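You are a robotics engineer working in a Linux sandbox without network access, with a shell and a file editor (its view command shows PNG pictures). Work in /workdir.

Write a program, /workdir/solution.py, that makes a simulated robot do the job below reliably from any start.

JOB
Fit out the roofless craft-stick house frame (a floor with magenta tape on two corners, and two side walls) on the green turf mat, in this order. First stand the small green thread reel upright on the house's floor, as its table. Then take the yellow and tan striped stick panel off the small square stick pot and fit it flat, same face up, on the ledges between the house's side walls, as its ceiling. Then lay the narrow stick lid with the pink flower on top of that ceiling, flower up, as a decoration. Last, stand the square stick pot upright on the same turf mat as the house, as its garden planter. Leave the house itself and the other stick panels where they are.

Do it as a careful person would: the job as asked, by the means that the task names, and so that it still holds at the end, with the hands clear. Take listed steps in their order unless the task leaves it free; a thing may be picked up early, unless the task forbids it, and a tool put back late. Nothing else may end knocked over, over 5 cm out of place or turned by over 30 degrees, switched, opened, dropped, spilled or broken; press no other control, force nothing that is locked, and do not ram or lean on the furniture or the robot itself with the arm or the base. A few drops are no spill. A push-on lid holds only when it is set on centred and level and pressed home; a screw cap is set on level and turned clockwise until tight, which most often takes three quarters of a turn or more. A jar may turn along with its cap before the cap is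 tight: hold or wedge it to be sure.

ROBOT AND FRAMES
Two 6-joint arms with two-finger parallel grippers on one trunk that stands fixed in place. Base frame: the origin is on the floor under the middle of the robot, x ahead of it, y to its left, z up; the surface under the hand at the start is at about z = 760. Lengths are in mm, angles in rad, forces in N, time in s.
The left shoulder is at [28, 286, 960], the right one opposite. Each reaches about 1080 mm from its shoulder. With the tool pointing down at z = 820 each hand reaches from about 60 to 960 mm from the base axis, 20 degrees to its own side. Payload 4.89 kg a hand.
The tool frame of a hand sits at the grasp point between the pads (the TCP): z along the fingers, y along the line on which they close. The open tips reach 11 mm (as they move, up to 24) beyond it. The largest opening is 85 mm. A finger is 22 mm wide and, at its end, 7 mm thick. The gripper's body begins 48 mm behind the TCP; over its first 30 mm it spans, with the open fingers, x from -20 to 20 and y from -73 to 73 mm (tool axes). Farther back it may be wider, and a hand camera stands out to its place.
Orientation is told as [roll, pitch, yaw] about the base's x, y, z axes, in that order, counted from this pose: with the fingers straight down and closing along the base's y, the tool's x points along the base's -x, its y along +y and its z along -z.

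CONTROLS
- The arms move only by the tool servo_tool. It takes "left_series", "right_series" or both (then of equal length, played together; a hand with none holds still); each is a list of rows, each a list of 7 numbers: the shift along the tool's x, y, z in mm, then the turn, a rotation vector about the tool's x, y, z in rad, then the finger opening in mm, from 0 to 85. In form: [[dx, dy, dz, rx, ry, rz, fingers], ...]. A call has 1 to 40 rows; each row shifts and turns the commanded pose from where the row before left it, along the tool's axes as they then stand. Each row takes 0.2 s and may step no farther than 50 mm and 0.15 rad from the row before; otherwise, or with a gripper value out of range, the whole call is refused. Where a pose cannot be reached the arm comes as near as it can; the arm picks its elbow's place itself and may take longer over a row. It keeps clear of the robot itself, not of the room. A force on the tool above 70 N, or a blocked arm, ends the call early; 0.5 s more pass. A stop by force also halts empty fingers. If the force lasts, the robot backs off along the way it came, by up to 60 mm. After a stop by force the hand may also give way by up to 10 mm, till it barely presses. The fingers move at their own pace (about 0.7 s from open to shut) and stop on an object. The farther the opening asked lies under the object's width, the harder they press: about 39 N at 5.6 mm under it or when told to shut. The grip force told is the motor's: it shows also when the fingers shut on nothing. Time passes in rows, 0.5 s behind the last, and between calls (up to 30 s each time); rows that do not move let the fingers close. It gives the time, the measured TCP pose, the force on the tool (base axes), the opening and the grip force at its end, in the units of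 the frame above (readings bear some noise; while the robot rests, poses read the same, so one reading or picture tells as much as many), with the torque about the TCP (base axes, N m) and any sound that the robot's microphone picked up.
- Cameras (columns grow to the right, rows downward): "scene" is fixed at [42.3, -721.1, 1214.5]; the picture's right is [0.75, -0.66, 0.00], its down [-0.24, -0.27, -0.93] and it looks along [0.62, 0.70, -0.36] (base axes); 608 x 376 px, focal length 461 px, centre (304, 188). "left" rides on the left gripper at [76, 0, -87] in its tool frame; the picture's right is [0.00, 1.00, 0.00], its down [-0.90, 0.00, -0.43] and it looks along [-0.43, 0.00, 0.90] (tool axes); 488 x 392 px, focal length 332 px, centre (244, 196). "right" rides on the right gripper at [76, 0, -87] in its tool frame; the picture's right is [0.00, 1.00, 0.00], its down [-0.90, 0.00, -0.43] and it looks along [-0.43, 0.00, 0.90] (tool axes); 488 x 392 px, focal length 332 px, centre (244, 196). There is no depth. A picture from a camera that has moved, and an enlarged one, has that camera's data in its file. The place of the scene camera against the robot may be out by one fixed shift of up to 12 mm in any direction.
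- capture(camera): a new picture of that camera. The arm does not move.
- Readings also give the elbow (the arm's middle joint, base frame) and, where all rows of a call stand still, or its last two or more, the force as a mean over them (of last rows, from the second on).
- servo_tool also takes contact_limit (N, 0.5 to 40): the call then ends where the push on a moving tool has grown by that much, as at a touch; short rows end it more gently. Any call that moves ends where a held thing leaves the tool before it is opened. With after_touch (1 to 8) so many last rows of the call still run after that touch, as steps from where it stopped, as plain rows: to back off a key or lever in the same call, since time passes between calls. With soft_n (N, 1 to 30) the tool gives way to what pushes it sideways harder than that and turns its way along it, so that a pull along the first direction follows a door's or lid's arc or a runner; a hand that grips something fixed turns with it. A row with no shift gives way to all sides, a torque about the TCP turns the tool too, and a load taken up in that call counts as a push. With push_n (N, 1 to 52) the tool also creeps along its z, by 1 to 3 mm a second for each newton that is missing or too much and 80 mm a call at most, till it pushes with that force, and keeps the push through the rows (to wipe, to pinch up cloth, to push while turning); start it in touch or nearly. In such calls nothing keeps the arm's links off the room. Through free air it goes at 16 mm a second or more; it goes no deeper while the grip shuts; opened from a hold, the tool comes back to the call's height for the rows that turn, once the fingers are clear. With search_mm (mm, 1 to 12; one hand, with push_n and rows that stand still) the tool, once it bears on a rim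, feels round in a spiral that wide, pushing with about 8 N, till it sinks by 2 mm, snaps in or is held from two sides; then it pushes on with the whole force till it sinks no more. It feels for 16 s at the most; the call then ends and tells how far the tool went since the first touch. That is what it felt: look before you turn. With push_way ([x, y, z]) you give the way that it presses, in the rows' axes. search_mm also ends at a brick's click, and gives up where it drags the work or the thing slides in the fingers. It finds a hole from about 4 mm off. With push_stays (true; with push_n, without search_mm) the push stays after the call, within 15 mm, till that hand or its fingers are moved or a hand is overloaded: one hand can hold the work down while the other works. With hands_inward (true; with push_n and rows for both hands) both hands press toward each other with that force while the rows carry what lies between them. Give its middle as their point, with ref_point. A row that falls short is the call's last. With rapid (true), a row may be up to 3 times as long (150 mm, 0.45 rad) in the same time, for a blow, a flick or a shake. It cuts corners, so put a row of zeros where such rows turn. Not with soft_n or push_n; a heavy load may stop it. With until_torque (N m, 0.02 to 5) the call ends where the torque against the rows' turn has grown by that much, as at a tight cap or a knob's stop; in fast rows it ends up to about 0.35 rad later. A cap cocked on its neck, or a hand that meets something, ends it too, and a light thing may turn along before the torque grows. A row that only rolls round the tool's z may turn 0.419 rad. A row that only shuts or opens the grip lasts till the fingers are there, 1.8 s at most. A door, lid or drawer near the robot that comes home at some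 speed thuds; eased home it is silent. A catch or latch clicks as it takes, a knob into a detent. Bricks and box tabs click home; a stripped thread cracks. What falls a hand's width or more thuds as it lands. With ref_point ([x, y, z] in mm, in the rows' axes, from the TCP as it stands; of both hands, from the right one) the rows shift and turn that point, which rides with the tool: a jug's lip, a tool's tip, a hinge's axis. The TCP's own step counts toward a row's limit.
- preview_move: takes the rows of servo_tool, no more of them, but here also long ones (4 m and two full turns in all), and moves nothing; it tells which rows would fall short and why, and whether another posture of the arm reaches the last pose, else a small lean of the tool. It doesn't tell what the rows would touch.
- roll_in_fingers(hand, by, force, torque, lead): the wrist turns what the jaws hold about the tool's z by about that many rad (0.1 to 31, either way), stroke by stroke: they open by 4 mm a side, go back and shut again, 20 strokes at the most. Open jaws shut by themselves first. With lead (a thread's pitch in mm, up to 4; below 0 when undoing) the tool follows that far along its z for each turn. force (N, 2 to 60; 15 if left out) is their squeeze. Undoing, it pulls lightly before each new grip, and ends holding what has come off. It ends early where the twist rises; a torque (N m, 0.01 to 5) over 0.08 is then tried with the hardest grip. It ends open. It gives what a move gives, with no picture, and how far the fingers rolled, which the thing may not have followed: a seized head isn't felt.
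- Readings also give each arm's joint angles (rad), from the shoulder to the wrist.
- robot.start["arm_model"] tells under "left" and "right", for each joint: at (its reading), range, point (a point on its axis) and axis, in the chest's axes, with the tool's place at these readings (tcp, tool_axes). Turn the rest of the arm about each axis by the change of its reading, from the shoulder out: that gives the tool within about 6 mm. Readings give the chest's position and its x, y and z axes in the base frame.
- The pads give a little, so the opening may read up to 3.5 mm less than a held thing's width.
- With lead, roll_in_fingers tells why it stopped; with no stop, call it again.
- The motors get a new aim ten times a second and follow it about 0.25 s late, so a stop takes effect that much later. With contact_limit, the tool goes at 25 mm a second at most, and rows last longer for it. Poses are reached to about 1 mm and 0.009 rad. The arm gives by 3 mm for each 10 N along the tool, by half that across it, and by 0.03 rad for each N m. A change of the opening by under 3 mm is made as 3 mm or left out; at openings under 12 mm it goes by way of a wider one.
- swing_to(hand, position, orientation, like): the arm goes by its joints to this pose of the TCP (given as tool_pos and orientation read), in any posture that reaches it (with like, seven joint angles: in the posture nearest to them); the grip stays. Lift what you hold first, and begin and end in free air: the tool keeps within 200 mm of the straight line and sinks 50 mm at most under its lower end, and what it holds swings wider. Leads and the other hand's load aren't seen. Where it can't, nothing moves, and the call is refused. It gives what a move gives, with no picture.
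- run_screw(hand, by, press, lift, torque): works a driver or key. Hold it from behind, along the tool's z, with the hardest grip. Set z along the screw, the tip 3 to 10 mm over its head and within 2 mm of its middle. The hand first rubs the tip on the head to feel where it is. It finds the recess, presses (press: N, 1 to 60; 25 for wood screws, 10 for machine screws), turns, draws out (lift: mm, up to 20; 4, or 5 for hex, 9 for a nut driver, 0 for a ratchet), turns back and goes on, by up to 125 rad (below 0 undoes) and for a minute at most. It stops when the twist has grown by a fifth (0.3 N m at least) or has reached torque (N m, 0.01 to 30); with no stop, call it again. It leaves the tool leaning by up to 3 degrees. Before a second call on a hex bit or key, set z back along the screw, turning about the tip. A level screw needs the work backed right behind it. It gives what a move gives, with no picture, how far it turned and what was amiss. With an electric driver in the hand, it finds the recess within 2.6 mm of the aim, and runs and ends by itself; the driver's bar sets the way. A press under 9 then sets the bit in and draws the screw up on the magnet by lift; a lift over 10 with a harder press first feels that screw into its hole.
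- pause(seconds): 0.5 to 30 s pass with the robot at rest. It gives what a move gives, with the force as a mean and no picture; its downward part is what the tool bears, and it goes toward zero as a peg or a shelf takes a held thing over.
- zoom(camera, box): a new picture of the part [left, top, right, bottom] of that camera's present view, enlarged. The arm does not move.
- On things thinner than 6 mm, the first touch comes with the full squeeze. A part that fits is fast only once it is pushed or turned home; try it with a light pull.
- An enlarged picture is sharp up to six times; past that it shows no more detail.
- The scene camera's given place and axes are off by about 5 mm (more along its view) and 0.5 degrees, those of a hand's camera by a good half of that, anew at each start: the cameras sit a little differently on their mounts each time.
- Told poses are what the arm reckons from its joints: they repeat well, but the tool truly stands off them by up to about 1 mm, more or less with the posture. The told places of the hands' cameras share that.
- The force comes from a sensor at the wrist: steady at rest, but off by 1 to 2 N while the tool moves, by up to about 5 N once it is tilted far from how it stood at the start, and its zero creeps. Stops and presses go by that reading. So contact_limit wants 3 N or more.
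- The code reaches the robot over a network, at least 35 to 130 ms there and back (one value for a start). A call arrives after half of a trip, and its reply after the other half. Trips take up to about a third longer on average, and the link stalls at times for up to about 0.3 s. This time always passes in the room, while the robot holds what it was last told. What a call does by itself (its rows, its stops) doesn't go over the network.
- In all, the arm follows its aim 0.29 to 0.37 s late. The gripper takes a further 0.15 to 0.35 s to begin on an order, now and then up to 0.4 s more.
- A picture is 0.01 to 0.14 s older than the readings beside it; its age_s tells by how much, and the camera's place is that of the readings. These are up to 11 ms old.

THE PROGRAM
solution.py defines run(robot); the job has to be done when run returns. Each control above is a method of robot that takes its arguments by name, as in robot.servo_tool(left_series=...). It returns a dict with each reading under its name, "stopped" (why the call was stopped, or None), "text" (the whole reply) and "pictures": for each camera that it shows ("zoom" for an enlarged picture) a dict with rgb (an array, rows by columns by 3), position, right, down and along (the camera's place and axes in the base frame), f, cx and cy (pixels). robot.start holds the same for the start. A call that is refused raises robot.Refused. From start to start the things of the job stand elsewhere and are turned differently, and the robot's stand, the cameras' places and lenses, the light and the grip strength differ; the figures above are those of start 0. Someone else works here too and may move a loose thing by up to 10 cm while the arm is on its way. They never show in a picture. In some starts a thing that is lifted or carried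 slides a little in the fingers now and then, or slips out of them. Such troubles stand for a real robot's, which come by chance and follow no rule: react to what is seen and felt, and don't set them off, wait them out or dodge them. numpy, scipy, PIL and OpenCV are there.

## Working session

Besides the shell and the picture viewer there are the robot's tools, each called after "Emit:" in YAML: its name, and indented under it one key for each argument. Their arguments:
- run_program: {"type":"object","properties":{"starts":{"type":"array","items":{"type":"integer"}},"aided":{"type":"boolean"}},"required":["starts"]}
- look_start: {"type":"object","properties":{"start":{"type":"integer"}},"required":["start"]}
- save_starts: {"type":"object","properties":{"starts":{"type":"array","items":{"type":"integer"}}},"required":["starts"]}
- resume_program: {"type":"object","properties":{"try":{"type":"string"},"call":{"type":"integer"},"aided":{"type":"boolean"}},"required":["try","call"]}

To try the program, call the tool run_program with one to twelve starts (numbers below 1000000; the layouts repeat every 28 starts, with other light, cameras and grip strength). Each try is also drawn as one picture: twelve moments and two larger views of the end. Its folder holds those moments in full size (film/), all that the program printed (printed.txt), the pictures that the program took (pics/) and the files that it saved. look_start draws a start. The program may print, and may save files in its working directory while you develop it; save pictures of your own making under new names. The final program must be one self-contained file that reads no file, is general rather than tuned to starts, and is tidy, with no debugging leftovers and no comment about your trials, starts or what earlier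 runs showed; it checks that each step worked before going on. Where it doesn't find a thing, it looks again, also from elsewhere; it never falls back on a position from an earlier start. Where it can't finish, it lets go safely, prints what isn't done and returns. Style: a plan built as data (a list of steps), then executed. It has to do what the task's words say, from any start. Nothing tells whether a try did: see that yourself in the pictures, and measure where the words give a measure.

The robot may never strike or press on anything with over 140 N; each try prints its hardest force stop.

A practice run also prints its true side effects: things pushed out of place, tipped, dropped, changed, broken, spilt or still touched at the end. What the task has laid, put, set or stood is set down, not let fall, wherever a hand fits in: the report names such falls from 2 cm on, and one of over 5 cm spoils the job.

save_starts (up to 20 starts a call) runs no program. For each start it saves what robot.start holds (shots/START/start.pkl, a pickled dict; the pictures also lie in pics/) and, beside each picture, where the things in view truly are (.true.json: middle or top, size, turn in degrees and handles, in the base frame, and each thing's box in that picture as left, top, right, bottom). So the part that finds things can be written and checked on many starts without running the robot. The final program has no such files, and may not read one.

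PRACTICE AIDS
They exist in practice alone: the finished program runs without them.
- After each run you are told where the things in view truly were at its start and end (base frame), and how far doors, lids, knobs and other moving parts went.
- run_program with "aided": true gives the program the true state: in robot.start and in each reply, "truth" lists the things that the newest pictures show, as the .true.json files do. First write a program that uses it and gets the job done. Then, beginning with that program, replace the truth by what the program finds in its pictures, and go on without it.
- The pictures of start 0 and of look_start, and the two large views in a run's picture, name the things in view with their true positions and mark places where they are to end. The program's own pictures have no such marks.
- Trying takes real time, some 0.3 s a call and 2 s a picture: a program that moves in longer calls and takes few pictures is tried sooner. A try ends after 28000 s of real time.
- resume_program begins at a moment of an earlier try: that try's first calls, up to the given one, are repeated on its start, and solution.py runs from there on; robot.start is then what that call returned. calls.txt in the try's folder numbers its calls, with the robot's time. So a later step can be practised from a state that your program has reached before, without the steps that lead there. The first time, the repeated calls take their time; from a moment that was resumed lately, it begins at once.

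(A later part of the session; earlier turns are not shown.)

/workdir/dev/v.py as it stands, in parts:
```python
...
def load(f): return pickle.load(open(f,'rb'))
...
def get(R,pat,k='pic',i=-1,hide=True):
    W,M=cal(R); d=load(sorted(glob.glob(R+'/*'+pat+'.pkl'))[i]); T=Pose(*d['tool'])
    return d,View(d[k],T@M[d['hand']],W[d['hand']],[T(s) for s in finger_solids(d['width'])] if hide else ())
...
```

```bash
cd /workdir && cat runs/016_start12/log.txt | tail -80; cat runs/016_start12/printed.txt
```

```text
[ 13  19.3] swing left [ 500.  540. 1080.]
[ 15  24.2] v06 house 0.95 [944.6 -11.2 859.6] err [-0.4  0.8  2.6] -0.0 tilt None
[ 15  24.2] choose right 30 [0] crowd 3.6 goal [923.7 -12.8 859.6] house err [-0.4  0.8  2.6] -0.0 tilt None
[ 17  33.5] swing right [ 500. -540. 1080.]
[ 20  37.5] v07 reel [0.88, 0.88] [ 660.8 -185.3  760. ] 0 err [-1.2 -0.3  0. ] 0.0 tilt 0
[ 20  37.5] v07 reel [0.88] [ 660.8 -185.3  760. ] 0 err [-1.2 -0.3  0. ] 0.0 tilt 0
[ 22  39.4] v08 reel [0.96, 0.96] [ 661.2 -185.5  760. ] 0 err [-0.8 -0.5  0. ] 0.0 tilt 0
[ 22  39.4] v08 reel [0.96] [ 661.2 -185.5  760. ] 0 err [-0.8 -0.5  0. ] 0.0 tilt 0
[ 24  41.3] v09 reel [0.97, 0.97] [ 661.9 -185.2  760. ] 0 err [-0.1 -0.2  0. ] 0.0 tilt 0
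[ 24  41.3] v09 reel [0.97] [ 661.9 -185.2  760. ] 0 err [-0.1 -0.2  0. ] 0.0 tilt 0
[ 25  43.9] grasp 31.8 [ 649.4 -192.   781.8]
[ 30  54.3] lower True [910.3 -14.4 878.6] [-0.5, -0.4, 1.1]
[ 35  60.7] v10 reel [1.0, 1.0] [922.8 -12.9 859.6] -26 err [-2.2  0.1  2.6] -25.5 tilt 0
[ 35  60.7] in_place True
[ 37  68.7] swing right [ 500. -540. 1080.]
[ 39  72.9] choose left 0 [0] crowd 1.7 goal [943.6 -12.4 934.6] house err [-1.4 -0.4  2.6] 0.1 tilt None
[ 42  78.6] v12 panel [0.78, None] [648.8 129.8 809. ] 1 err [-3.2 -0.2  0. ] 1.0 tilt 2
[ 42  78.6] v12 panel [0.78] [648.8 129.8 809. ] 1 err [-3.2 -0.2  0. ] 1.0 tilt 2
[ 44  80.6] v13 panel [0.39, None] [654. 129. 809.] 5 err [ 2. -1.  0.] 4.7 tilt 2
[ 46  82.1] v14 panel [0.48, None] [653.4 129.4 809. ] 5 err [ 1.4 -0.6  0. ] 4.9 tilt 2
[ 47  85.6] grasp 2.1 [586.4 128.8 828.8]
[ 51  90.4] v15 panel [0.82, 0.82] [811.2 -22.8 949.4] 4 err [0.2 0.2 0.4] 0.2 tilt 0
[ 51  90.4] watch hold [-68.4  -1.1  -1. ] 0.6 in house [-132.8    0.3   89.8]
[ 54  94.3] v16 panel [0.81, None] [946.  -12.4 949.9] 4 err [3.  0.6 0.9] -0.5 tilt 0
[ 54  94.3] watch hold [-70.9  -0.8  -0.9] 0.8 in house [ 2.4 -0.2 90.3]
[ 56  98.6] lower True [876.  -18.3 931.3] [4.2, -1.2, -4.7]
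[ 57  98.6] v17 panel [0.84, None] [949.1 -11.8 932.3] 4 err [5.1 0.2 0.3] -0.6 tilt 0
[ 57  98.6] watch hold [-73.4  -0.8  -1. ] 0.9 in house [ 5.6  0.1 72.7]
[ 63 109.5] v18 panel [0.8, 0.8] [937.6 -12.8 934.6] 4 err [-6.4 -0.8  2.6] -0.5 tilt 0
[ 63 109.5] in_place True
[ 63 109.5] choose right 39 [1] crowd 2.7 goal [943.6 -12.4 934.6] house err [-1.4 -0.4  2.6] 0.1 tilt None
[ 66 114.2] v19 lid [0.89, 0.89] [ 579.4 -326.   760. ] 41 err [-0.3 -0.1  0. ] -0.7 tilt 0
[ 66 114.2] v19 lid [0.89] [ 579.4 -326.   760. ] 41 err [-0.3 -0.1  0. ] -0.7 tilt 0
[ 68 116.2] v20 lid [0.0, 0.72] [ 612.1 -377.6  760. ] 36 err [-1.7  2.2  0. ] -2.3 tilt 0
[ 68 116.2] v20 lid [0.72] [ 612.1 -377.6  760. ] 36 err [-1.7  2.2  0. ] -2.3 tilt 0
[ 68 116.2] choose right 36 [1] crowd 6.5 goal [943.6 -12.4 934.6] house err [-1.4 -0.4  2.6] 0.1 tilt None
[ 72 120.4] v21 lid [0.9, 0.9] [ 623.6 -395.5  760. ] 39 err [-0.2  0.3  0. ] -0.5 tilt 0
[ 72 120.4] v21 lid [0.9] [ 623.6 -395.5  760. ] 39 err [-0.2  0.3  0. ] -0.5 tilt 0
[ 72 120.4] choose right 39 [1] crowd 2.2 goal [943.6 -12.4 934.6] house err [-1.4 -0.4  2.6] 0.1 tilt None
[ 76 124.1] v22 lid [0.89, 0.89] [ 623.3 -395.5  760. ] 39 err [-0.5  0.3  0. ] -0.4 tilt 0
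[ 76 124.1] v22 lid [0.89] [ 623.3 -395.5  760. ] 39 err [-0.5  0.3  0. ] -0.4 tilt 0
[ 78 126.0] v23 lid [0.89, 0.89] [ 624.  -395.3  760. ] 40 err [0.2 0.6 0. ] 0.3 tilt 0
[ 78 126.0] v23 lid [0.89] [ 624.  -395.3  760. ] 40 err [0.2 0.6 0. ] 0.3 tilt 0
[ 80 127.4] v24 lid [0.89, 0.89] [ 624.  -395.5  760. ] 39 err [0.3 0.4 0. ] -0.4 tilt 0
[ 80 127.4] v24 lid [0.89] [ 624.  -395.5  760. ] 39 err [0.3 0.4 0. ] -0.4 tilt 0
[ 81 129.7] lower True [ 598.7 -416.4  782.9] [-0.4, 0.8, 1.1]
[ 82 132.6] grasp 40.9 [ 598.8 -416.1  784.7]
[ 85 137.6] STOP servo_tool stopped in row 7 (right hand): the held thing left the tool; the commanded pose is now the measured one [623.9, -362.8, 988.8] [-1.2, 0.9, -0.3] 33.6 ['heard: thud']
Could not lay the lid on the ceiling: the right hand did not get where it was sent (stopped in row 7 (right hand): the held thing left the tool; the commanded pose is now the measured one)
[ 89 146.3] overview right 0.66 [ 75.7   0.2 -85.8]
[ 91 148.4] overview right 0.71 [ 75.8   0.4 -85.8]
[ 91 148.4] v26 lid [0.76] [ 576.5 -364.1  760. ] 69 err [-0.5 -0.8  0. ] -1.4 tilt 0
[ 91 148.4] choose right 69 [1] crowd 1.5 goal [943.6 -12.4 934.6] house err [-1.4 -0.4  2.6] 0.1 tilt None
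[ 94 154.1] v27 lid [0.88, 0.88] [ 576.1 -363.7  760. ] 70 err [-0.9 -0.4  0. ] -0.5 tilt 0
[ 94 154.1] v27 lid [0.88] [ 576.1 -363.7  760. ] 70 err [-0.9 -0.4  0. ] -0.5 tilt 0
[ 96 156.2] v28 lid [0.89, 0.89] [ 576.4 -363.4  760. ] 71 err [-0.6 -0.1  0. ] 0.0 tilt 0
[ 96 156.2] v28 lid [0.89] [ 576.4 -363.4  760. ] 71 err [-0.6 -0.1  0. ] 0.0 tilt 0
[ 98 157.6] v29 lid [0.87, 0.87] [ 576.4 -363.6  760. ] 71 err [-0.6 -0.3  0. ] 0.3 tilt 0
[ 98 157.6] v29 lid [0.87] [ 576.4 -363.6  760. ] 71 err [-0.6 -0.3  0. ] 0.3 tilt 0
[ 99 159.6] lower True [ 565.5 -394.3  782.9] [-0.3, 1.1, 0.5]
[100 162.1] grasp 40.9 [ 565.7 -394.7  784.6]
[102 165.0] STOP servo_tool stopped in row 5 (right hand): the held thing left the tool; the commanded pose is now the measured one [565.3, -394.0, 953.7] [-1.1, 0.8, -0.3] 33.6 []
Could not lay the lid on the ceiling: the right hand did not get where it was sent (stopped in row 5 (right hand): the held thing left the tool; the commanded pose is now the measured one)
[107 176.8] overview right 0.73 [ 75.8   0.3 -85.8]
[109 179.5] overview right 0.73 [ 75.8   0.3 -85.8]
[111 185.7] swing left [ 500.  540. 1080.]
[113 189.2] overview left 0.77 [ 73.5   0.2 -80.6]
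[115 191.0] overview left 0.78 [ 73.5   0.2 -80.6]
Could not lay the lid on the ceiling: the lid is not to be seen the right way up
[121 206.9] overview right 0.73 [ 75.8   0.3 -85.8]
[123 209.7] overview right 0.73 [ 75.8   0.3 -85.8]
[126 215.5] overview left 0.78 [ 73.5   0.2 -80.6]
[128 217.3] overview left 0.78 [ 73.5   0.2 -80.6]
Could not lay the lid on the ceiling: the lid is not to be seen the right way up
[134 232.3] overview right 0.73 [ 75.8   0.3 -85.8]
[136 235.1] overview right 0.73 [ 75.8   0.3 -85.8]
[139 240.0] overview left 0.78 [ 73.5   0.2 -80.6]
[141 241.8] overview left 0.78 [ 73.5   0.2 -80.6]
Could not lay the lid on the ceiling: the lid is not to be seen the right way up
Not done: lay the lid on the ceiling; stand the pot on the turf mat
Could not lay the lid on the ceiling: the right hand did not get where it was sent (stopped in row 7 (right hand): the held thing left the tool; the c
Could not lay the lid on the ceiling: the right hand did not get where it was sent (stopped in row 5 (right hand): the held thing left the tool; the c
Could not lay the lid on the ceiling: the lid is not to be seen the right way up
Could not lay the lid on the ceiling: the lid is not to be seen the right way up
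Could not lay the lid on the ceiling: the lid is not to be seen the right way up
Not done: lay the lid on the ceiling; stand the pot on the turf mat
```

View /workdir/runs/016_start12/film.png

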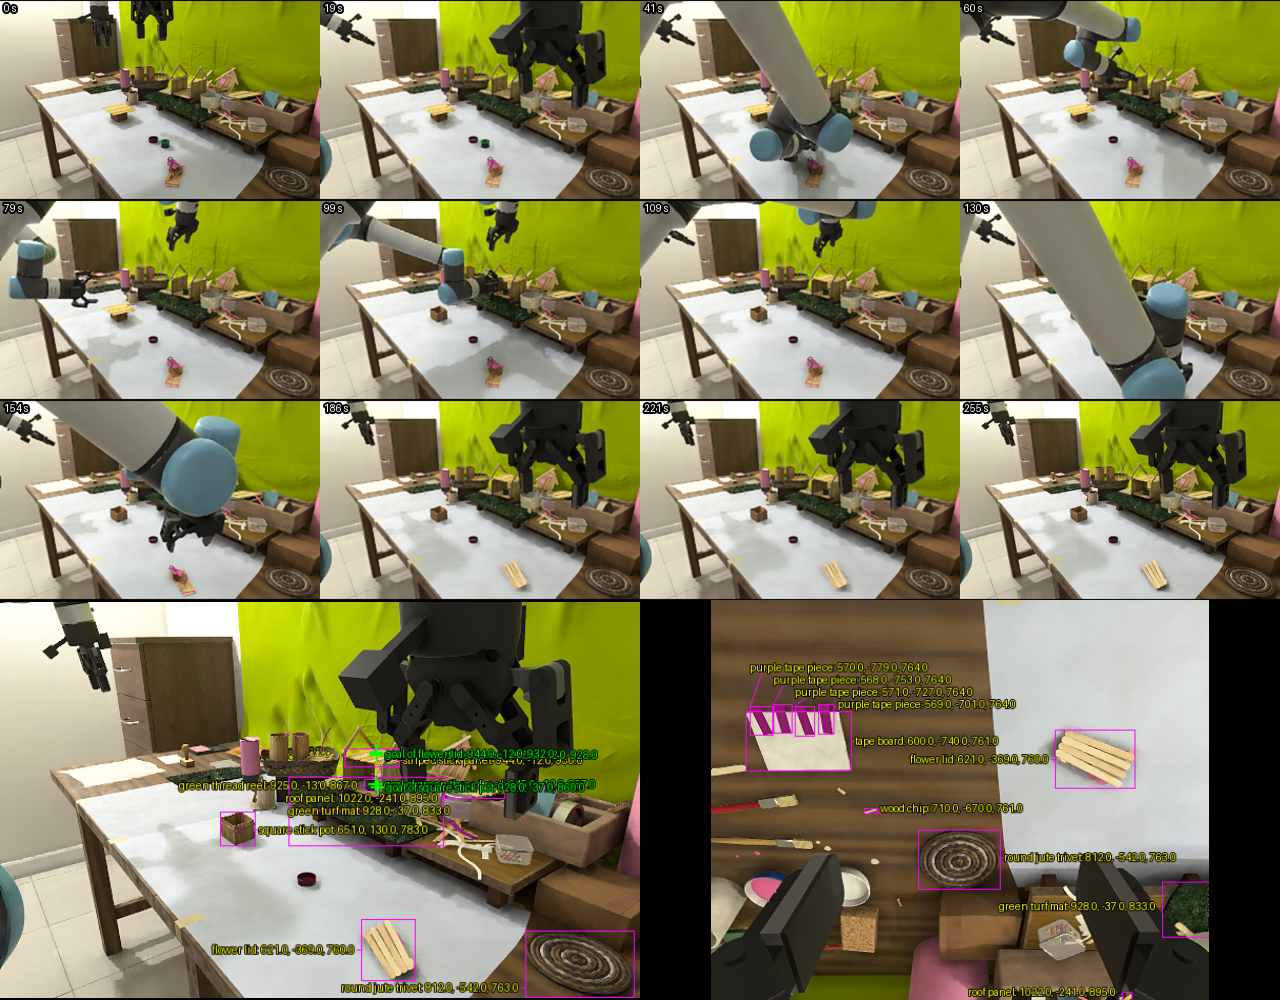

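```bash
cd /workdir && grep -n "pot" runs/016_start6/log.txt | head -30 | cut -c1-220; grep -n "grasp\|STOP" runs/016_start6/log.txt | cut -c1-260; sed -n 78,106p runs/016_start12/calls.txt | cut -c1-200; cat dev/spy.py
```

```text
51:[ 84 151.1] v23 pot [0.8] [550.  185.4 760. ] 0 err [0.1 2.3 0. ] 0.3 tilt 0
53:[ 89 156.4] v25 pot [0.88, 0.88] [550.8 183.7 760. ] 1 err [0.9 0.6 0. ] 0.8 tilt 0
54:[ 89 156.4] v25 pot [0.88] [550.8 183.7 760. ] 1 err [0.9 0.6 0. ] 0.8 tilt 0
55:[ 91 158.5] v26 pot [0.84, 0.84] [550.6 183.3 760. ] 0 err [0.7 0.2 0. ] -0.2 tilt 0
56:[ 91 158.5] v26 pot [0.84] [550.6 183.3 760. ] 0 err [0.7 0.2 0. ] -0.2 tilt 0
57:[ 93 160.5] v27 pot [0.89, 0.89] [550.4 183.2 760. ] 0 err [0.5 0.1 0. ] 0.4 tilt 0
58:[ 93 160.5] v27 pot [0.89] [550.4 183.2 760. ] 0 err [0.5 0.1 0. ] 0.4 tilt 0
61:Could not stand the pot on the turf mat: the left hand did not get where it was sent (stopped in row 3 (left hand): the held thing left the tool; the commanded pose is now the measured one)
64:[103 177.3] v29 pot [0.52] [604.  198.7 760. ] -1 err [ 9.   6.6 -4. ] -0.1 tilt 90
66:[108 184.4] v31 pot [0.34, None] [601.1 197.  760. ] -1 err [ 6.1  4.9 -4. ] -0.1 tilt 90
67:[110 186.5] v32 pot [0.32, None] [598.3 183.9 760. ] 0 err [ 3.4 -8.2 -4. ] 1.2 tilt 90
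69:[114 190.2] v33 pot [0.36, None] [601.3 197.2 760. ] -2 err [ 6.3  5.1 -4. ] -0.7 tilt 90
70:[116 192.3] v34 pot [0.3, None] [598.2 185.5 760. ] 0 err [ 3.3 -6.7 -4. ] 1.2 tilt 90
72:[120 196.0] v35 pot [0.35, None] [601.3 197.1 760. ] -1 err [ 6.3  5.  -4. ] -0.5 tilt 90
73:[122 198.1] v36 pot [0.32, None] [598.2 184.  760. ] 0 err [ 3.3 -8.1 -4. ] 1.1 tilt 90
75:[126 201.7] v37 pot [0.4, None] [601.7 197.4 760. ] -4 err [ 6.7  5.3 -4. ] -3.0 tilt 90
76:[128 203.8] v38 pot [0.32, None] [598.  183.8 760. ] 0 err [ 3.1 -8.3 -4. ] 1.1 tilt 90
78:[132 207.5] v39 pot [0.37, None] [600.9 197.5 760. ] -2 err [ 6.   5.3 -4. ] -1.1 tilt 90
79:[134 209.6] v40 pot [0.32, None] [598.3 184.1 760. ] 0 err [ 3.3 -8.  -4. ] 1.2 tilt 90
80:Could not stand the pot on the turf mat: the pot does not stay in one place
83:[141 220.9] v42 pot [0.52] [604.  198.2 760. ] -1 err [ 9.   6.1 -4. ] -0.4 tilt 90
85:[146 228.0] v44 pot [0.4, None] [601.5 197.6 760. ] -4 err [ 6.6  5.5 -4. ] -2.7 tilt 90
86:[148 230.1] v45 pot [0.32, None] [597.9 183.8 760. ] 0 err [ 3.  -8.4 -4. ] 1.1 tilt 90
88:[152 233.7] v46 pot [0.34, None] [600.9 197.5 760. ] -1 err [ 6.   5.3 -4. ] -0.1 tilt 90
89:[154 235.8] v47 pot [0.31, None] [597.9 184.3 760. ] 0 err [ 2.9 -7.9 -4. ] 1.2 tilt 90
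91:[158 239.5] v48 pot [0.35, None] [600.9 197.1 760. ] -1 err [ 5.9  5.  -4. ] -0.3 tilt 90
92:[160 241.6] v49 pot [0.31, None] [597.9 184.  760. ] 0 err [ 2.9 -8.1 -4. ] 1.2 tilt 90
94:[164 245.2] v50 pot [0.35, None] [600.9 197.2 760. ] -2 err [ 6.   5.1 -4. ] -0.6 tilt 90
95:[166 247.3] v51 pot [0.32, None] [598.1 184.3 760. ] 0 err [ 3.1 -7.9 -4. ] 1.1 tilt 90
97:[170 251.0] v52 pot [0.4, None] [601.4 197.3 760. ] -3 err [ 6.5  5.2 -4. ] -2.4 tilt 90
18:[ 23  34.5] grasp 30.8 [344.2  79.4 782.3]
27:[ 44  74.2] grasp 1.9 [486.2 179.2 828.7]
45:[ 70 117.1] grasp 40.8 [444.7  17.2 784.8]
59:[ 94 163.6] grasp 65.9 [545.6 182.6 799.4]
60:[ 96 166.3] STOP servo_tool stopped in row 3 (left hand): the held thing left the tool; the commanded pose is now the measured one [545.9, 182.8, 907.8] [-1.3, 0.4, -0.1] 54.8 []
78 126.1 s capture
79 127.4 s servo_tool
80 127.5 s capture
81 129.7 s servo_tool
82 132.6 s servo_tool
83 133.9 s servo_tool
84 135.7 s servo_tool
85 137.6 s servo_tool
86 139.2 s pause
87 143.4 s servo_tool
88 146.3 s servo_tool
89 146.4 s capture
90 148.4 s servo_tool
91 148.5 s capture
92 152.9 s servo_tool
93 154.1 s servo_tool
94 154.2 s capture
95 156.2 s servo_tool
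96 156.2 s capture
97 157.6 s servo_tool
98 157.6 s capture
99 159.6 s servo_tool
100 162.1 s servo_tool
101 163.5 s servo_tool
102 165.0 s servo_tool
103 166.5 s pause
104 168.5 s servo_tool
105 173.1 s servo_tool
106 176.8 s servo_tool


# ======== dev logging
import pickle,sys,traceback
np.set_printoptions(precision=1,suppress=True,linewidth=200)
_T={}; _S={'n':0,'t':0,'k':0}
_NAMES={'reel':'green thread reel','lid':'flower lid','panel':'striped stick panel','pot':'square stick pot'}
def _true(name):
    o=_T.get(_NAMES.get(name,name))
    if o is None: return None
    P=Pose(o.get('centre',o.get('top')),yawed(rad(o['yaw'])))
    if name=='reel': return Pose(P.p-[0,0,10])
    if name=='lid': return P@Pose([0,3.1,-13],yawed(rad(-6.3)))
    if name=='panel': return P@Pose([0,0,2],yawed(rad(90)))
    if name=='pot': return P@Pose(R=yawed(rad(90)))@Pose([-1.1,3.1,-23])
    return Pose(P.p,yawed(rad(4.5)))
def _err(name,pose):
    t=_true(name)
    if t is None: return ''
    return f"err {pose.p-t.p} {math.degrees(wrap(pose.yaw-t.yaw,math.pi)):.1f} tilt {_T[_NAMES.get(name,name)].get('tilt')}"
def _log(*a): print(f"[{_S['n']:3d} {_S['t']:5.1f}]",*a,flush=True)
class _Spy:
    def __init__(s,r):
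        s.r=r; s.start=r.start; s.Refused=r.Refused
        for o in r.start.get('truth',[]): _T[o['name']]=o
    def __getattr__(s,k):
        def f(**a):
            _S['n']+=1; o=getattr(s.r,k)(**a); _S['t']=o.get('time_s',_S['t'])
            for t in o.get('truth',[]): _T[t['name']]=t
            snd=[l for l in o.get('text','').split('\n') if 'sound' in l.lower() or 'heard' in l.lower()]
            if (o.get('stopped') and 'as much as was asked' not in o['stopped']) or snd:
                h='left' if 'left_series' in a else 'right'
                _log('STOP',k,(o.get('stopped') or '')[:130],o.get(h+'_tool_pos'),o.get(h+'_force'),o.get(h+'_width'),snd)
            if k=='swing_to': _log('swing',a['hand'],np.array(a['position']))
            return o
        return f
def _patch():
    g=globals(); v0=Hand._view
    def _view(s,pic):
        v=v0(s,pic); _S['k']+=1; v.k=_S['k']
        pickle.dump(dict(pic=pic,tool=(s.pose.p,s.pose.R),mount=(s.mount.p,s.mount.R),white=s.white,width=s.width,hand=s.name,truth=dict(_T)),open(f"v{v.k:02d}.pkl",'wb')); return v
    Hand._view=_view
    c0=clearest
    def cl(view,thing,poses,*a):
        poses=list(poses); r=c0(view,thing,poses,*a)
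        if sys._getframe(1).f_code.co_name=='sight' or (r and sys._getframe(2).f_code.co_name!='sight'):
            _log(f'v{view.k:02d}',thing.name,[round(float(likeness(view,thing,p)),2) if p else None for p in poses],*((r.p,round(math.degrees(r.yaw)),_err(thing.name,r)) if r else ('NONE',)))
        return r
    g['clearest']=cl
    h0=spot_house
    def sh(view):
        r=h0(view); _log(f'v{view.k:02d} house',*((round(float(agreement(view,HOUSE_EDGES,r)),2),r.p,_err('house frame floor',r)) if r else ('NONE',))); return r
    g['spot_house']=sh
    def after(cls,name,say):
        f0=getattr(cls,name)
        def f(s,*a,**k):
            r=f0(s,*a,**k); _log(name,*say(s,r,*a)); return r
        setattr(cls,name,f)
    after(Job,'choose',lambda s,r,e,p,goal:(r.hand.name,round(math.degrees((p@r.turn).yaw)),[i for i,x in enumerate(e.grips) if x is r.grip],'crowd',round(float(s.crowding(p@r.turn@r.grip.take)),1),'goal',goal.p,'house',_err('house frame floor',s.house)))
    after(Job,'grasp',lambda s,r,e,h:(h.width,h.pose.p))
    after(Job,'in_place',lambda s,r,*a:(r,))
    after(Job,'watch',lambda s,r,e,w,h:('hold',r.p,round(math.degrees(math.atan2(r.R[1,2],r.R[0,2])),1),'in house',(s.house.inverse()@w.hand.pose@r.inverse()).p))
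    after(Hand,'lower',lambda s,r,d:(r,s.pose.p,s.reading.get(s.name+'_force')))
    after(Hand,'overview',lambda s,r,y:(s.name,round(float(s.mount_clarity),2),s.mount.p))
_run0=run
def run(robot):
    old=sys.stdout; sys.stdout=open('log.txt','w'); _patch()
    try: _run0(_Spy(robot))
    except Exception as e:
        traceback.print_exc(file=sys.stdout); print('EXC',repr(e)[:150],file=old)
    finally: sys.stdout.close(); sys.stdout=old
    print(*[l[:150] for l in open('log.txt').read().split('\n') if l.startswith(('Could','Not done','All four'))],sep='\n')
```

View /workdir/runs/016_start6/film.png

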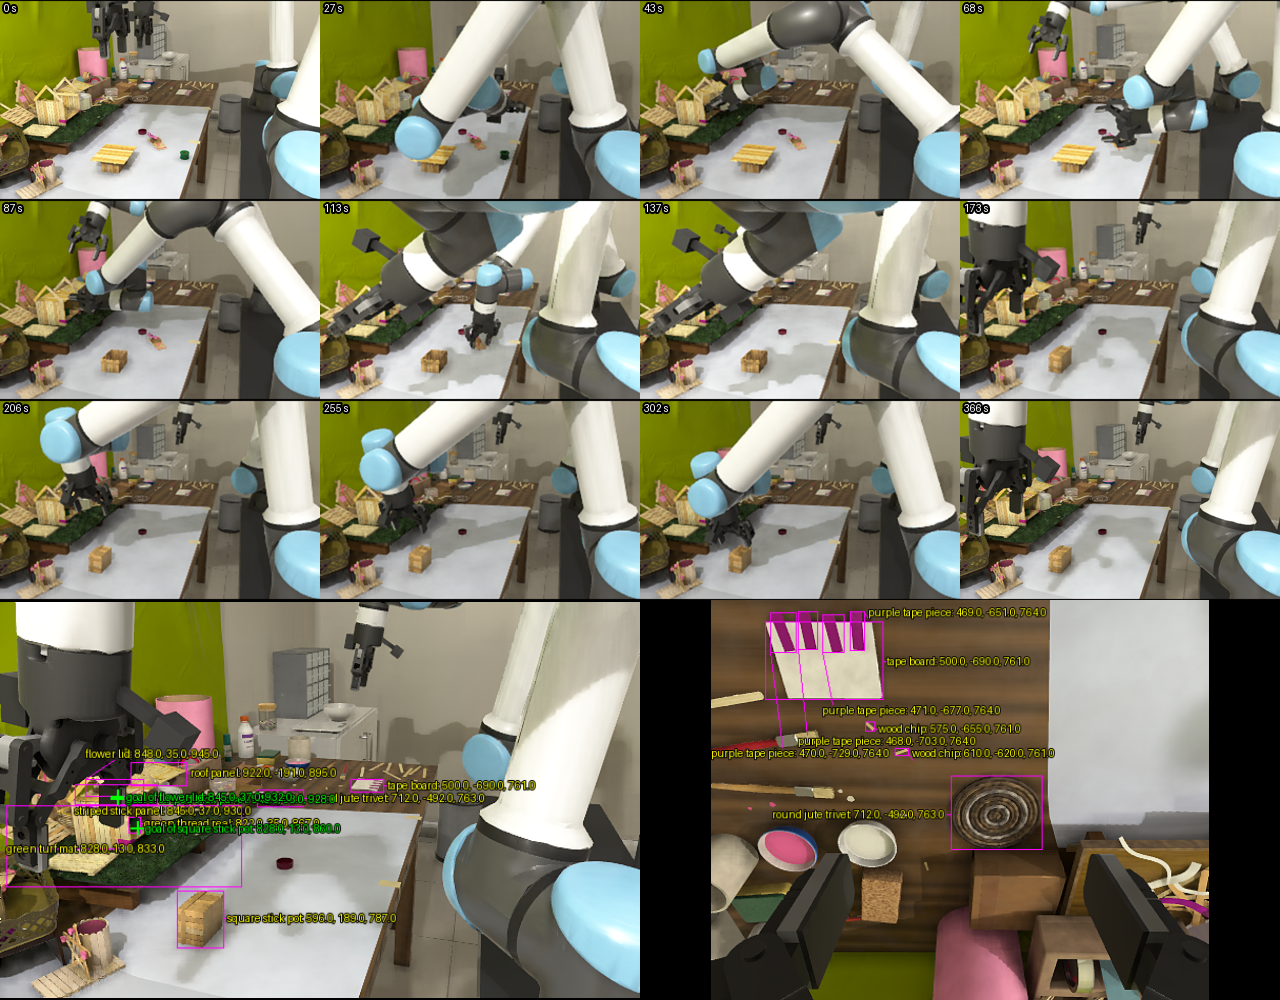

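```bash
cd /workdir && cat dev/show.py dev/v.py | head -70; python3 - <<'E'
import pickle
d=pickle.load(open('runs/016_start12/v23.pkl','rb'))
for k in ('flower lid','square stick pot','green thread reel','striped stick panel'):
    print(d['truth'].get(k))
E
python3 dev/show.py /tmp/a.png 3 1 runs/016_start12/v22.pkl runs/016_start12/v23.pkl runs/016_start12/v24.pkl runs/016_start12/v27.pkl runs/016_start12/v28.pkl runs/016_start12/v29.pkl; ls runs; ls dev
```

```text
"""show.py out cols scale files.pkl[:zoom]"""
import sys,cv2,pickle,numpy as np
out=sys.argv[1]; cols=int(sys.argv[2]); sc=float(sys.argv[3]); ims=[]
for f in sys.argv[4:]:
    f,_,k=f.partition(':'); d=pickle.load(open(f,'rb')); p=d if 'rgb' in d else d[k or 'pic']
    i=np.ascontiguousarray(p['rgb'][...,::-1]); i=cv2.resize(i,(int(488*sc),int(488*sc*i.shape[0]/i.shape[1])),interpolation=cv2.INTER_AREA if 488*sc<i.shape[1] else cv2.INTER_CUBIC)
    cv2.putText(i,'/'.join(f.split('/')[-2:])[:-4]+' '+k,(3,12),0,0.4,(0,0,255),1); ims.append(i)
h=max(i.shape[0] for i in ims);w=max(i.shape[1] for i in ims); rows=(len(ims)+cols-1)//cols
M=np.zeros((rows*h,cols*w,3),np.uint8)
for k,i in enumerate(ims): M[k//cols*h:k//cols*h+i.shape[0],k%cols*w:k%cols*w+i.shape[1]]=i
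cv2.imwrite(out,M)
import glob,pickle,sys,time,os
for f in sorted(glob.glob('/workdir/src/[123]*.py')): exec(open(f).read())
np.set_printoptions(precision=2,suppress=True,linewidth=200)
def load(f): return pickle.load(open(f,'rb'))
RUNS=['runs/010_start0']+[f'runs/012_start{n}' for n in range(1,7)]
def white_of(pic):
    a=pic['rgb'].reshape(-1,3).astype(float); return np.median(a[a.sum(1)>np.median(a.sum(1))],0)
def draw(view,pic,edges,pose,sc=2,img=None,col=(255,0,0)):
    if img is None: img=cv2.resize(np.ascontiguousarray(pic['rgb'][...,::-1]),None,fx=sc,fy=sc,interpolation=cv2.INTER_CUBIC)
    for u,v in (view.project(pose(edges.points))+.5)*sc-.5: cv2.circle(img,(int(u*16),int(v*16)),20,col,-1,cv2.LINE_AA,4)
    return img
def mont(ims,cols,out='view/a.png'):
    h=max(i.shape[0] for i in ims);w=max(i.shape[1] for i in ims); M=np.zeros(((len(ims)+cols-1)//cols*h,cols*w,3),np.uint8)
    for k,i in enumerate(ims): M[k//cols*h:k//cols*h+i.shape[0],k%cols*w:k%cols*w+i.shape[1]]=i
    cv2.imwrite(out,M)
_cal={}
def cal(R):
    if R not in _cal:
        W={load(f)['hand']:white_of(load(f)['pic']) for f in glob.glob(R+'/0[12]_over.pkl')}; M={}
        for h,pats in(('left',['_pot','pot_pre']),('right',['lid_near','lid_pre'])):
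            best=None
            for f in sum((glob.glob(R+'/*'+p+'.pkl') for p in pats),[]):
                d=load(f); v=View(d["pic"],CAMERA_MOUNT,W[h]); m=mount_from_fingers(v,d["width"])[1]
                if m is None: continue
                s=agreement(v,finger_edges(d['width']),CAMERA_MOUNT@m.inverse())
                if best is None or s>best[0]: best=(s,m)
            M[h]=best[1]
        _cal[R]=W,M
    return _cal[R]
def get(R,pat,k='pic',i=-1,hide=True):
    W,M=cal(R); d=load(sorted(glob.glob(R+'/*'+pat+'.pkl'))[i]); T=Pose(*d['tool'])
    return d,View(d[k],T@M[d['hand']],W[d['hand']],[T(s) for s in finger_solids(d['width'])] if hide else ())
def tpose(d,name,dy=0):
    o=d['truth'][name]; return Pose(o.get('centre',o.get('top')),yawed(rad(o['yaw']+dy)))
def rect(view,pic,pose,half,sc,z=0):
    """x up, y to the left"""
    a=(np.arange(int(2*half*sc))+.5)/sc-half; X,Y=np.meshgrid(-a,-a,indexing='ij')
    px=view.project(pose(np.stack([X,Y,0*X+z],-1))).astype(np.float32)
    return cv2.remap(np.ascontiguousarray(pic['rgb'][...,::-1]),px[...,0],px[...,1],cv2.INTER_CUBIC).astype(np.float32)
def ticks(img,half,sc,step=10):
    img=np.clip(img,0,255).astype(np.uint8)
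    for x in np.arange(-(half//step)*step,half,step):
        for y in np.arange(-(half//step)*step,half,step):
            cv2.drawMarker(img,(int((half-y)*sc),int((half-x)*sc)),(255,0,0) if x and y else (0,0,255),cv2.MARKER_CROSS,5)
    return img
def true_pose(d,thing):
    if thing is REEL: return Pose(tpose(d,'green thread reel').p-[0,0,10])
    if thing is LID: return tpose(d,'flower lid')@Pose([0,3.1,-13],yawed(rad(-6.3)))
    if thing is PANEL: return tpose(d,'striped stick panel',90)+[0,0,2]
    if thing is POT: return tpose(d,'square stick pot',90)@Pose([-1.1,3.1,-23])
    return Pose(tpose(d,'house frame floor').p,yawed(rad(4.5)))
def getv(f):
    d=load(f); T=Pose(*d['tool']); return d,View(d['pic'],T@Pose(*d['mount']),d['white'],[T(s) for s in finger_solids(d['width'])])
{'name': 'flower lid', 'centre': [626.0, -398.0, 773.0], 'size': [104.0, 54.0, 26.0], 'yaw': 46.0, 'tilt': 0, 'foot_top_z': [760.0, 786.0]}
{'name': 'square stick pot', 'centre': [651.0, 130.0, 783.0], 'size': [79.0, 58.0, 46.0], 'yaw': -90.0, 'tilt': 0, 'foot_top_z': [760.0, 806.0]}
{'name': 'green thread reel', 'centre': [925.0, -13.0, 867.0], 'size': [32.0, 32.0, 20.0], 'yaw': -83.0, 'tilt': 0, 'foot_top_z': [857.0, 877.0]}
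{'name': 'striped stick panel', 'centre': [944.0, -12.0, 930.0], 'size': [110.0, 114.0, 4.0], 'yaw': -85.0, 'tilt': 0, 'foot_top_z': [928.0, 932.0]}
003_start0
004_start0
005_start0
006_start0
007_start0
009_start0
010_start0
011_start0
012_start1
012_start2
012_start3
012_start4
012_start5
012_start6
013_start7
014_start7
015_start12
015_start21
015_start24
016_start12
016_start17
016_start24
016_start6
aided1.py
aided2.py
ba.py
c1.py
c2.py
c3.py
e1.py
ed.py
f1.py
f2.py
f3.py
fake.py
fake2.py
ff.sh
g1.py
g2.py
g3.py
g4.py
g5.py
k1.py
kin.py
lib.py
mont.py
p1.py
p2.py
p3.py
p4.py
quiet.py
show.py
spy.py
t1.py
t2.py
t3.py
t4.py
tab.py
v.py
```

View /tmp/a.png

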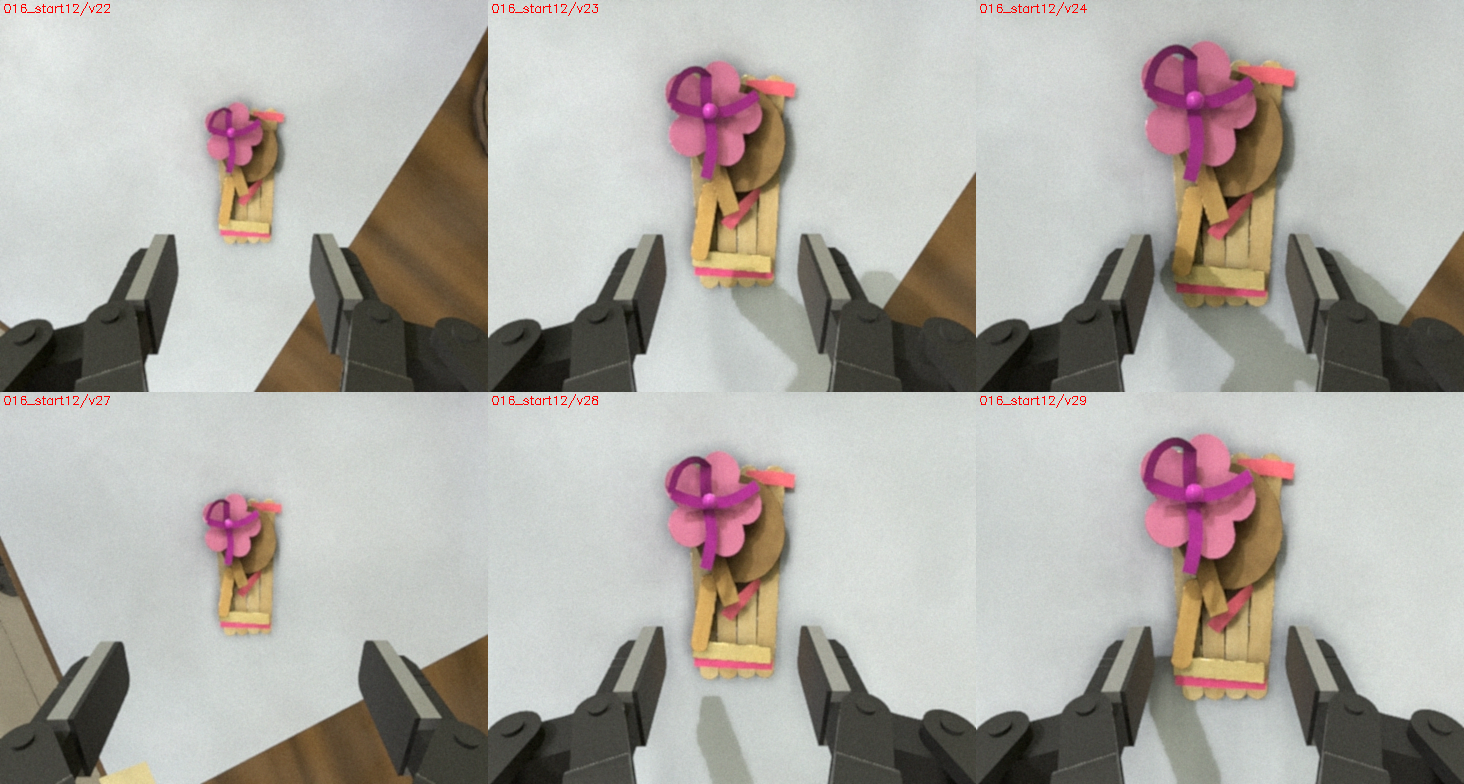

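```bash
cd /workdir && python3 - <<'E'
import pickle,glob
for f in sorted(glob.glob('runs/016_start12/v3*.pkl'))[:3]:
    d=pickle.load(open(f,'rb')); print(f,d['truth']['flower lid'])
for f in sorted(glob.glob('runs/016_start6/v2[89].pkl')):
    d=pickle.load(open(f,'rb')); print(f,d['truth']['square stick pot'])
E
ls runs/010_start0 runs/005_start0 runs/006_start0 runs/007_start0 runs/012_start1 | head -150 | tr '\n' ' '; grep -l "left the tool" runs/*/*.txt; grep -h -i "lid" runs/012_start*/printed.txt | cut -c1-170 | head -60
```

```text
runs/016_start12/v30.pkl {'name': 'flower lid', 'centre': [621.0, -369.0, 760.0], 'size': [104.0, 54.0, 26.0], 'yaw': 61.0, 'tilt': 157, 'foot_top_z': [732.0, 789.0]}
runs/016_start12/v31.pkl {'name': 'flower lid', 'centre': [621.0, -369.0, 760.0], 'size': [104.0, 54.0, 26.0], 'yaw': 61.0, 'tilt': 157, 'foot_top_z': [732.0, 789.0]}
runs/016_start12/v32.pkl {'name': 'flower lid', 'centre': [621.0, -369.0, 760.0], 'size': [104.0, 54.0, 26.0], 'yaw': 61.0, 'tilt': 157, 'foot_top_z': [732.0, 789.0]}
runs/016_start6/v28.pkl {'name': 'square stick pot', 'centre': [596.0, 189.0, 787.0], 'size': [79.0, 58.0, 46.0], 'yaw': -91.0, 'tilt': 90, 'foot_top_z': [756.0, 818.0]}
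runs/016_start6/v29.pkl {'name': 'square stick pot', 'centre': [596.0, 189.0, 787.0], 'size': [79.0, 58.0, 46.0], 'yaw': -91.0, 'tilt': 90, 'foot_top_z': [756.0, 818.0]}
runs/005_start0: a0.pkl a0.png calls.txt film film.png l0.pkl l0.png l1.pkl l1.png l2.pkl l2.png pics printed.txt r0.pkl r0.png r0z.pkl r0z.png r1z.pkl r1z.png r2z.pkl r2z.png r3z.pkl r3z.png s0.pkl s0.png s0z.pkl s0z.png s1z.pkl s1z.png s2z.pkl s2z.png s3z.pkl s3z.png s4z.pkl s4z.png solution.py  runs/006_start0: calls.txt film film.png l0.pkl l0.png l1.pkl l1.png l2.pkl l2.png l3.pkl l3.png pics printed.txt r0.pkl r0.png r1.pkl r1.png r2.pkl r2.png r3.pkl r3.png r4.pkl r4.png r5.pkl r5.png s0.pkl s0.png s1.pkl s1.png s2.pkl s2.png s3.pkl s3.png solution.py  runs/007_start0: film film.png pics printed.txt solution.py  runs/010_start0: 01_over.pkl 02_over.pkl 03_house_far.pkl 04_house.pkl 05_reel_near.pkl 06_reel_pre.pkl 07_reel_pre.pkl 08_reel_near.pkl 09_reel_pre.pkl 10_reel_held.pkl 11_reel_held.pkl 12_reel_front.pkl 13_reel_in.pkl 14_reel_done.pkl 15_panel.pkl 16_panel_pre.pkl 17_panel_held.pkl 18_obs_house.pkl 19_panel_front.pkl 20_obs_hover.pkl 21_obs_done.pkl 22_lid_near.pkl 23_lid_pre.pkl 24_lid_held.pkl 25_lid_held.pkl 26_lid_front.pkl 27_lid_in.pkl 28_lid_done.pkl 29_pot.pkl 30_pot2.pkl 31_mat.pkl 32_pot_pre.pkl 33_pot_held.pkl 34_pot_front.pkl 35_pot_done.pkl calls.txt film film.png log.txt pics printed.txt solution.py  runs/012_start1: 01_over.pkl 02_over.pkl 03_house_far.pkl 04_house.pkl 05_reel_near.pkl 06_reel_pre.pkl 07_reel_held.pkl 08_reel_held.pkl 09_reel_front.pkl 10_reel_in.pkl 11_reel_done.pkl 12_panel.pkl 13_panel_pre.pkl 14_panel_held.pkl 15_obs_house.pkl 16_panel_front.pkl 17_obs_hover.pkl 18_obs_done.pkl 19_lid_near.pkl 20_lid_pre.pkl 21_lid_pre.pkl 22_lid_near.pkl 23_lid_pre.pkl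 24_lid_held.pkl runs/009_start0/log.txt
runs/009_start0/printed.txt
runs/011_start0/log.txt
runs/012_start1/log.txt
runs/016_start12/log.txt
runs/016_start12/printed.txt
runs/016_start6/log.txt
runs/016_start6/printed.txt
```

```bash
cd /workdir && for r in 009_start0 011_start0 012_start1; do echo == $r; grep -B6 -A3 "left the tool" runs/$r/log.txt | cut -c1-260; done; python3 dev/show.py /tmp/a.png 3 1 runs/010_start0/24_lid_held.pkl runs/010_start0/25_lid_held.pkl runs/010_start0/28_lid_done.pkl runs/006_start0/r3.pkl runs/006_start0/r4.pkl runs/006_start0/r5.pkl
```

```text
== 009_start0
lid 75 [-0.08014694 -0.13026052  0.          2.3837021   2.07946856  1.3742744
  0.83796366]
 101.3 near           r lid [ 361. -237.  773.] 131.0 0 in tool [  3.2   1.9 115.5] w 85.2
 103.1 pre            r lid [ 361. -237.  773.] 131.0 0 in tool [24.   1.6 43. ] w 52.4
True
 110.4 lifted         r lid [ 363. -235.  798.] 133.0 0 in tool [29.7  4.4 21.6] w 38.1
TROUBLE up the right hand did not get where it was sent (stopped in row 5 (right hand): the held thing left the tool; the commanded pose is now the measured one) ['chest position: [0.1, -0.2, 960.0]', 'chest axes: [[1.0, 0.0, -0.0001], [0.0, 1.0, 0.0], [0.0001
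 114.4 up             r lid [ 376. -297.  773.] 156.0 0 in tool [-70.3 -23.5 172.7] w 0.0
Traceback (most recent call last):
  File "solution.py", line 388, in run
--
         ~~~~~~^^^^^^^^
  File "solution.py", line 221, in move
    self._confirm(goal, self._play(poses, [self.opening] * len(poses)))
    ~~~~~~~~~~~~~^^^^^^^^^^^^^^^^^^^^^^^^^^^^^^^^^^^^^^^^^^^^^^^^^^^^^^
  File "solution.py", line 211, in _confirm
    raise Trouble(f"the {self.name} hand did not get where it was sent ({stopped or 'it fell short'})")
<run_path>.Trouble: the right hand did not get where it was sent (stopped in row 5 (right hand): the held thing left the tool; the commanded pose is now the measured one)
== 011_start0
base -25 88
   call 70 servo_tool 95.5 STOP stopped in row 6 (right hand): the force on the tool changed by as much as was asked; the commanded pose now lies on the row's lin [403.1, -261.9, 780.5] [0.5, 1.0, 0.6] 56.4 []
  95.5 touch      [395.0, -249.0, 773.0] 130.0 0 in tool [15.   0.9  8. ] w 56.4 F [0.5, 1.0, 0.6] z 780.5 g 0.7
  99.2 closed     [399.0, -244.0, 773.0] 144.0 0 in tool [16.6  7.2 14.3] w 19.2 F [0.1, 0.4, 6.5] z 786.7 g 38.3
 100.3 lifted     [398.0, -244.0, 786.0] 143.0 0 in tool [16.8  6.6 14.7] w 19.2 F [-0.1, 1.3, -0.4] z 800.1 g 37.7
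 104.5 shaken     [418.0, -245.0, 787.0] 143.0 0 in tool [16.2  6.2 14.5] w 19.2 F [0.4, 0.5, -0.5] z 801.0 g 38.1
   call 77 servo_tool 108.7 STOP stopped in row 7 (right hand): the held thing left the tool; the commanded pose is now the measured one [423.0, -262.4, 801.1] [1.1, 0.2, -0.4] 7.7 []
TROUBLE the right hand did not get where it was sent (stopped in row 7 (right hand): the held thing left the tool; the commanded pose is now the measured one)
 112.3 free       [423.0, -250.0, 773.0] 154.0 0 in tool [ 7.6  7.2 68.8] w 56.4 F [0.4, 0.9, -0.4] z 841.5 g 0.0
flower 30 60
 120.0 closed     [421.0, -252.0, 776.0] 150.0 9 in tool [-26.9   5.9   6.4] w 30.8 F [0.1, 0.5, 7.9] z 795.0 g 38.6
== 012_start1
lid 75 [-0.39082431 -0.0254603   0.          2.41614836  2.57514247  1.38394245
  2.35778751]
  97.7 near           r lid [ 525. -394.  773.] 27.0 0 in tool [  1.8   0.  113.9] w 52.5
  98.9 pre            r lid [ 525. -394.  773.] 27.0 0 in tool [21.3  0.8 41.8] w 52.5
 104.3 closed         r lid [ 527. -397.  773.] 29.0 0 in tool [27.7  3.1 19.3] w 40.8
 105.5 lifted         r lid [ 528. -397.  797.] 29.0 0 in tool [27.9  3.7 19.1] w 40.8
   call 89 servo_tool 107.1 STOP stopped in row 4 (right hand): the held thing left the tool; the commanded pose is now the measured one [497.1, -406.2, 939.2] [-0.1, 0.1, -0.5] 34.8 []
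TROUBLE up the right hand did not get where it was sent (stopped in row 4 (right hand): the held thing left the tool; the commanded pose is now the measured one) at [ 497.1 -406.2  939.2]
 109.6 up             r lid [ 501. -400.  773.] 36.0 0 in tool [-36.8  -3.3 162.3] w 34.8
lid 75 [-0.46148392 -0.08247325  0.          2.45142368  2.5062868   1.34704034
  2.12815436]
```

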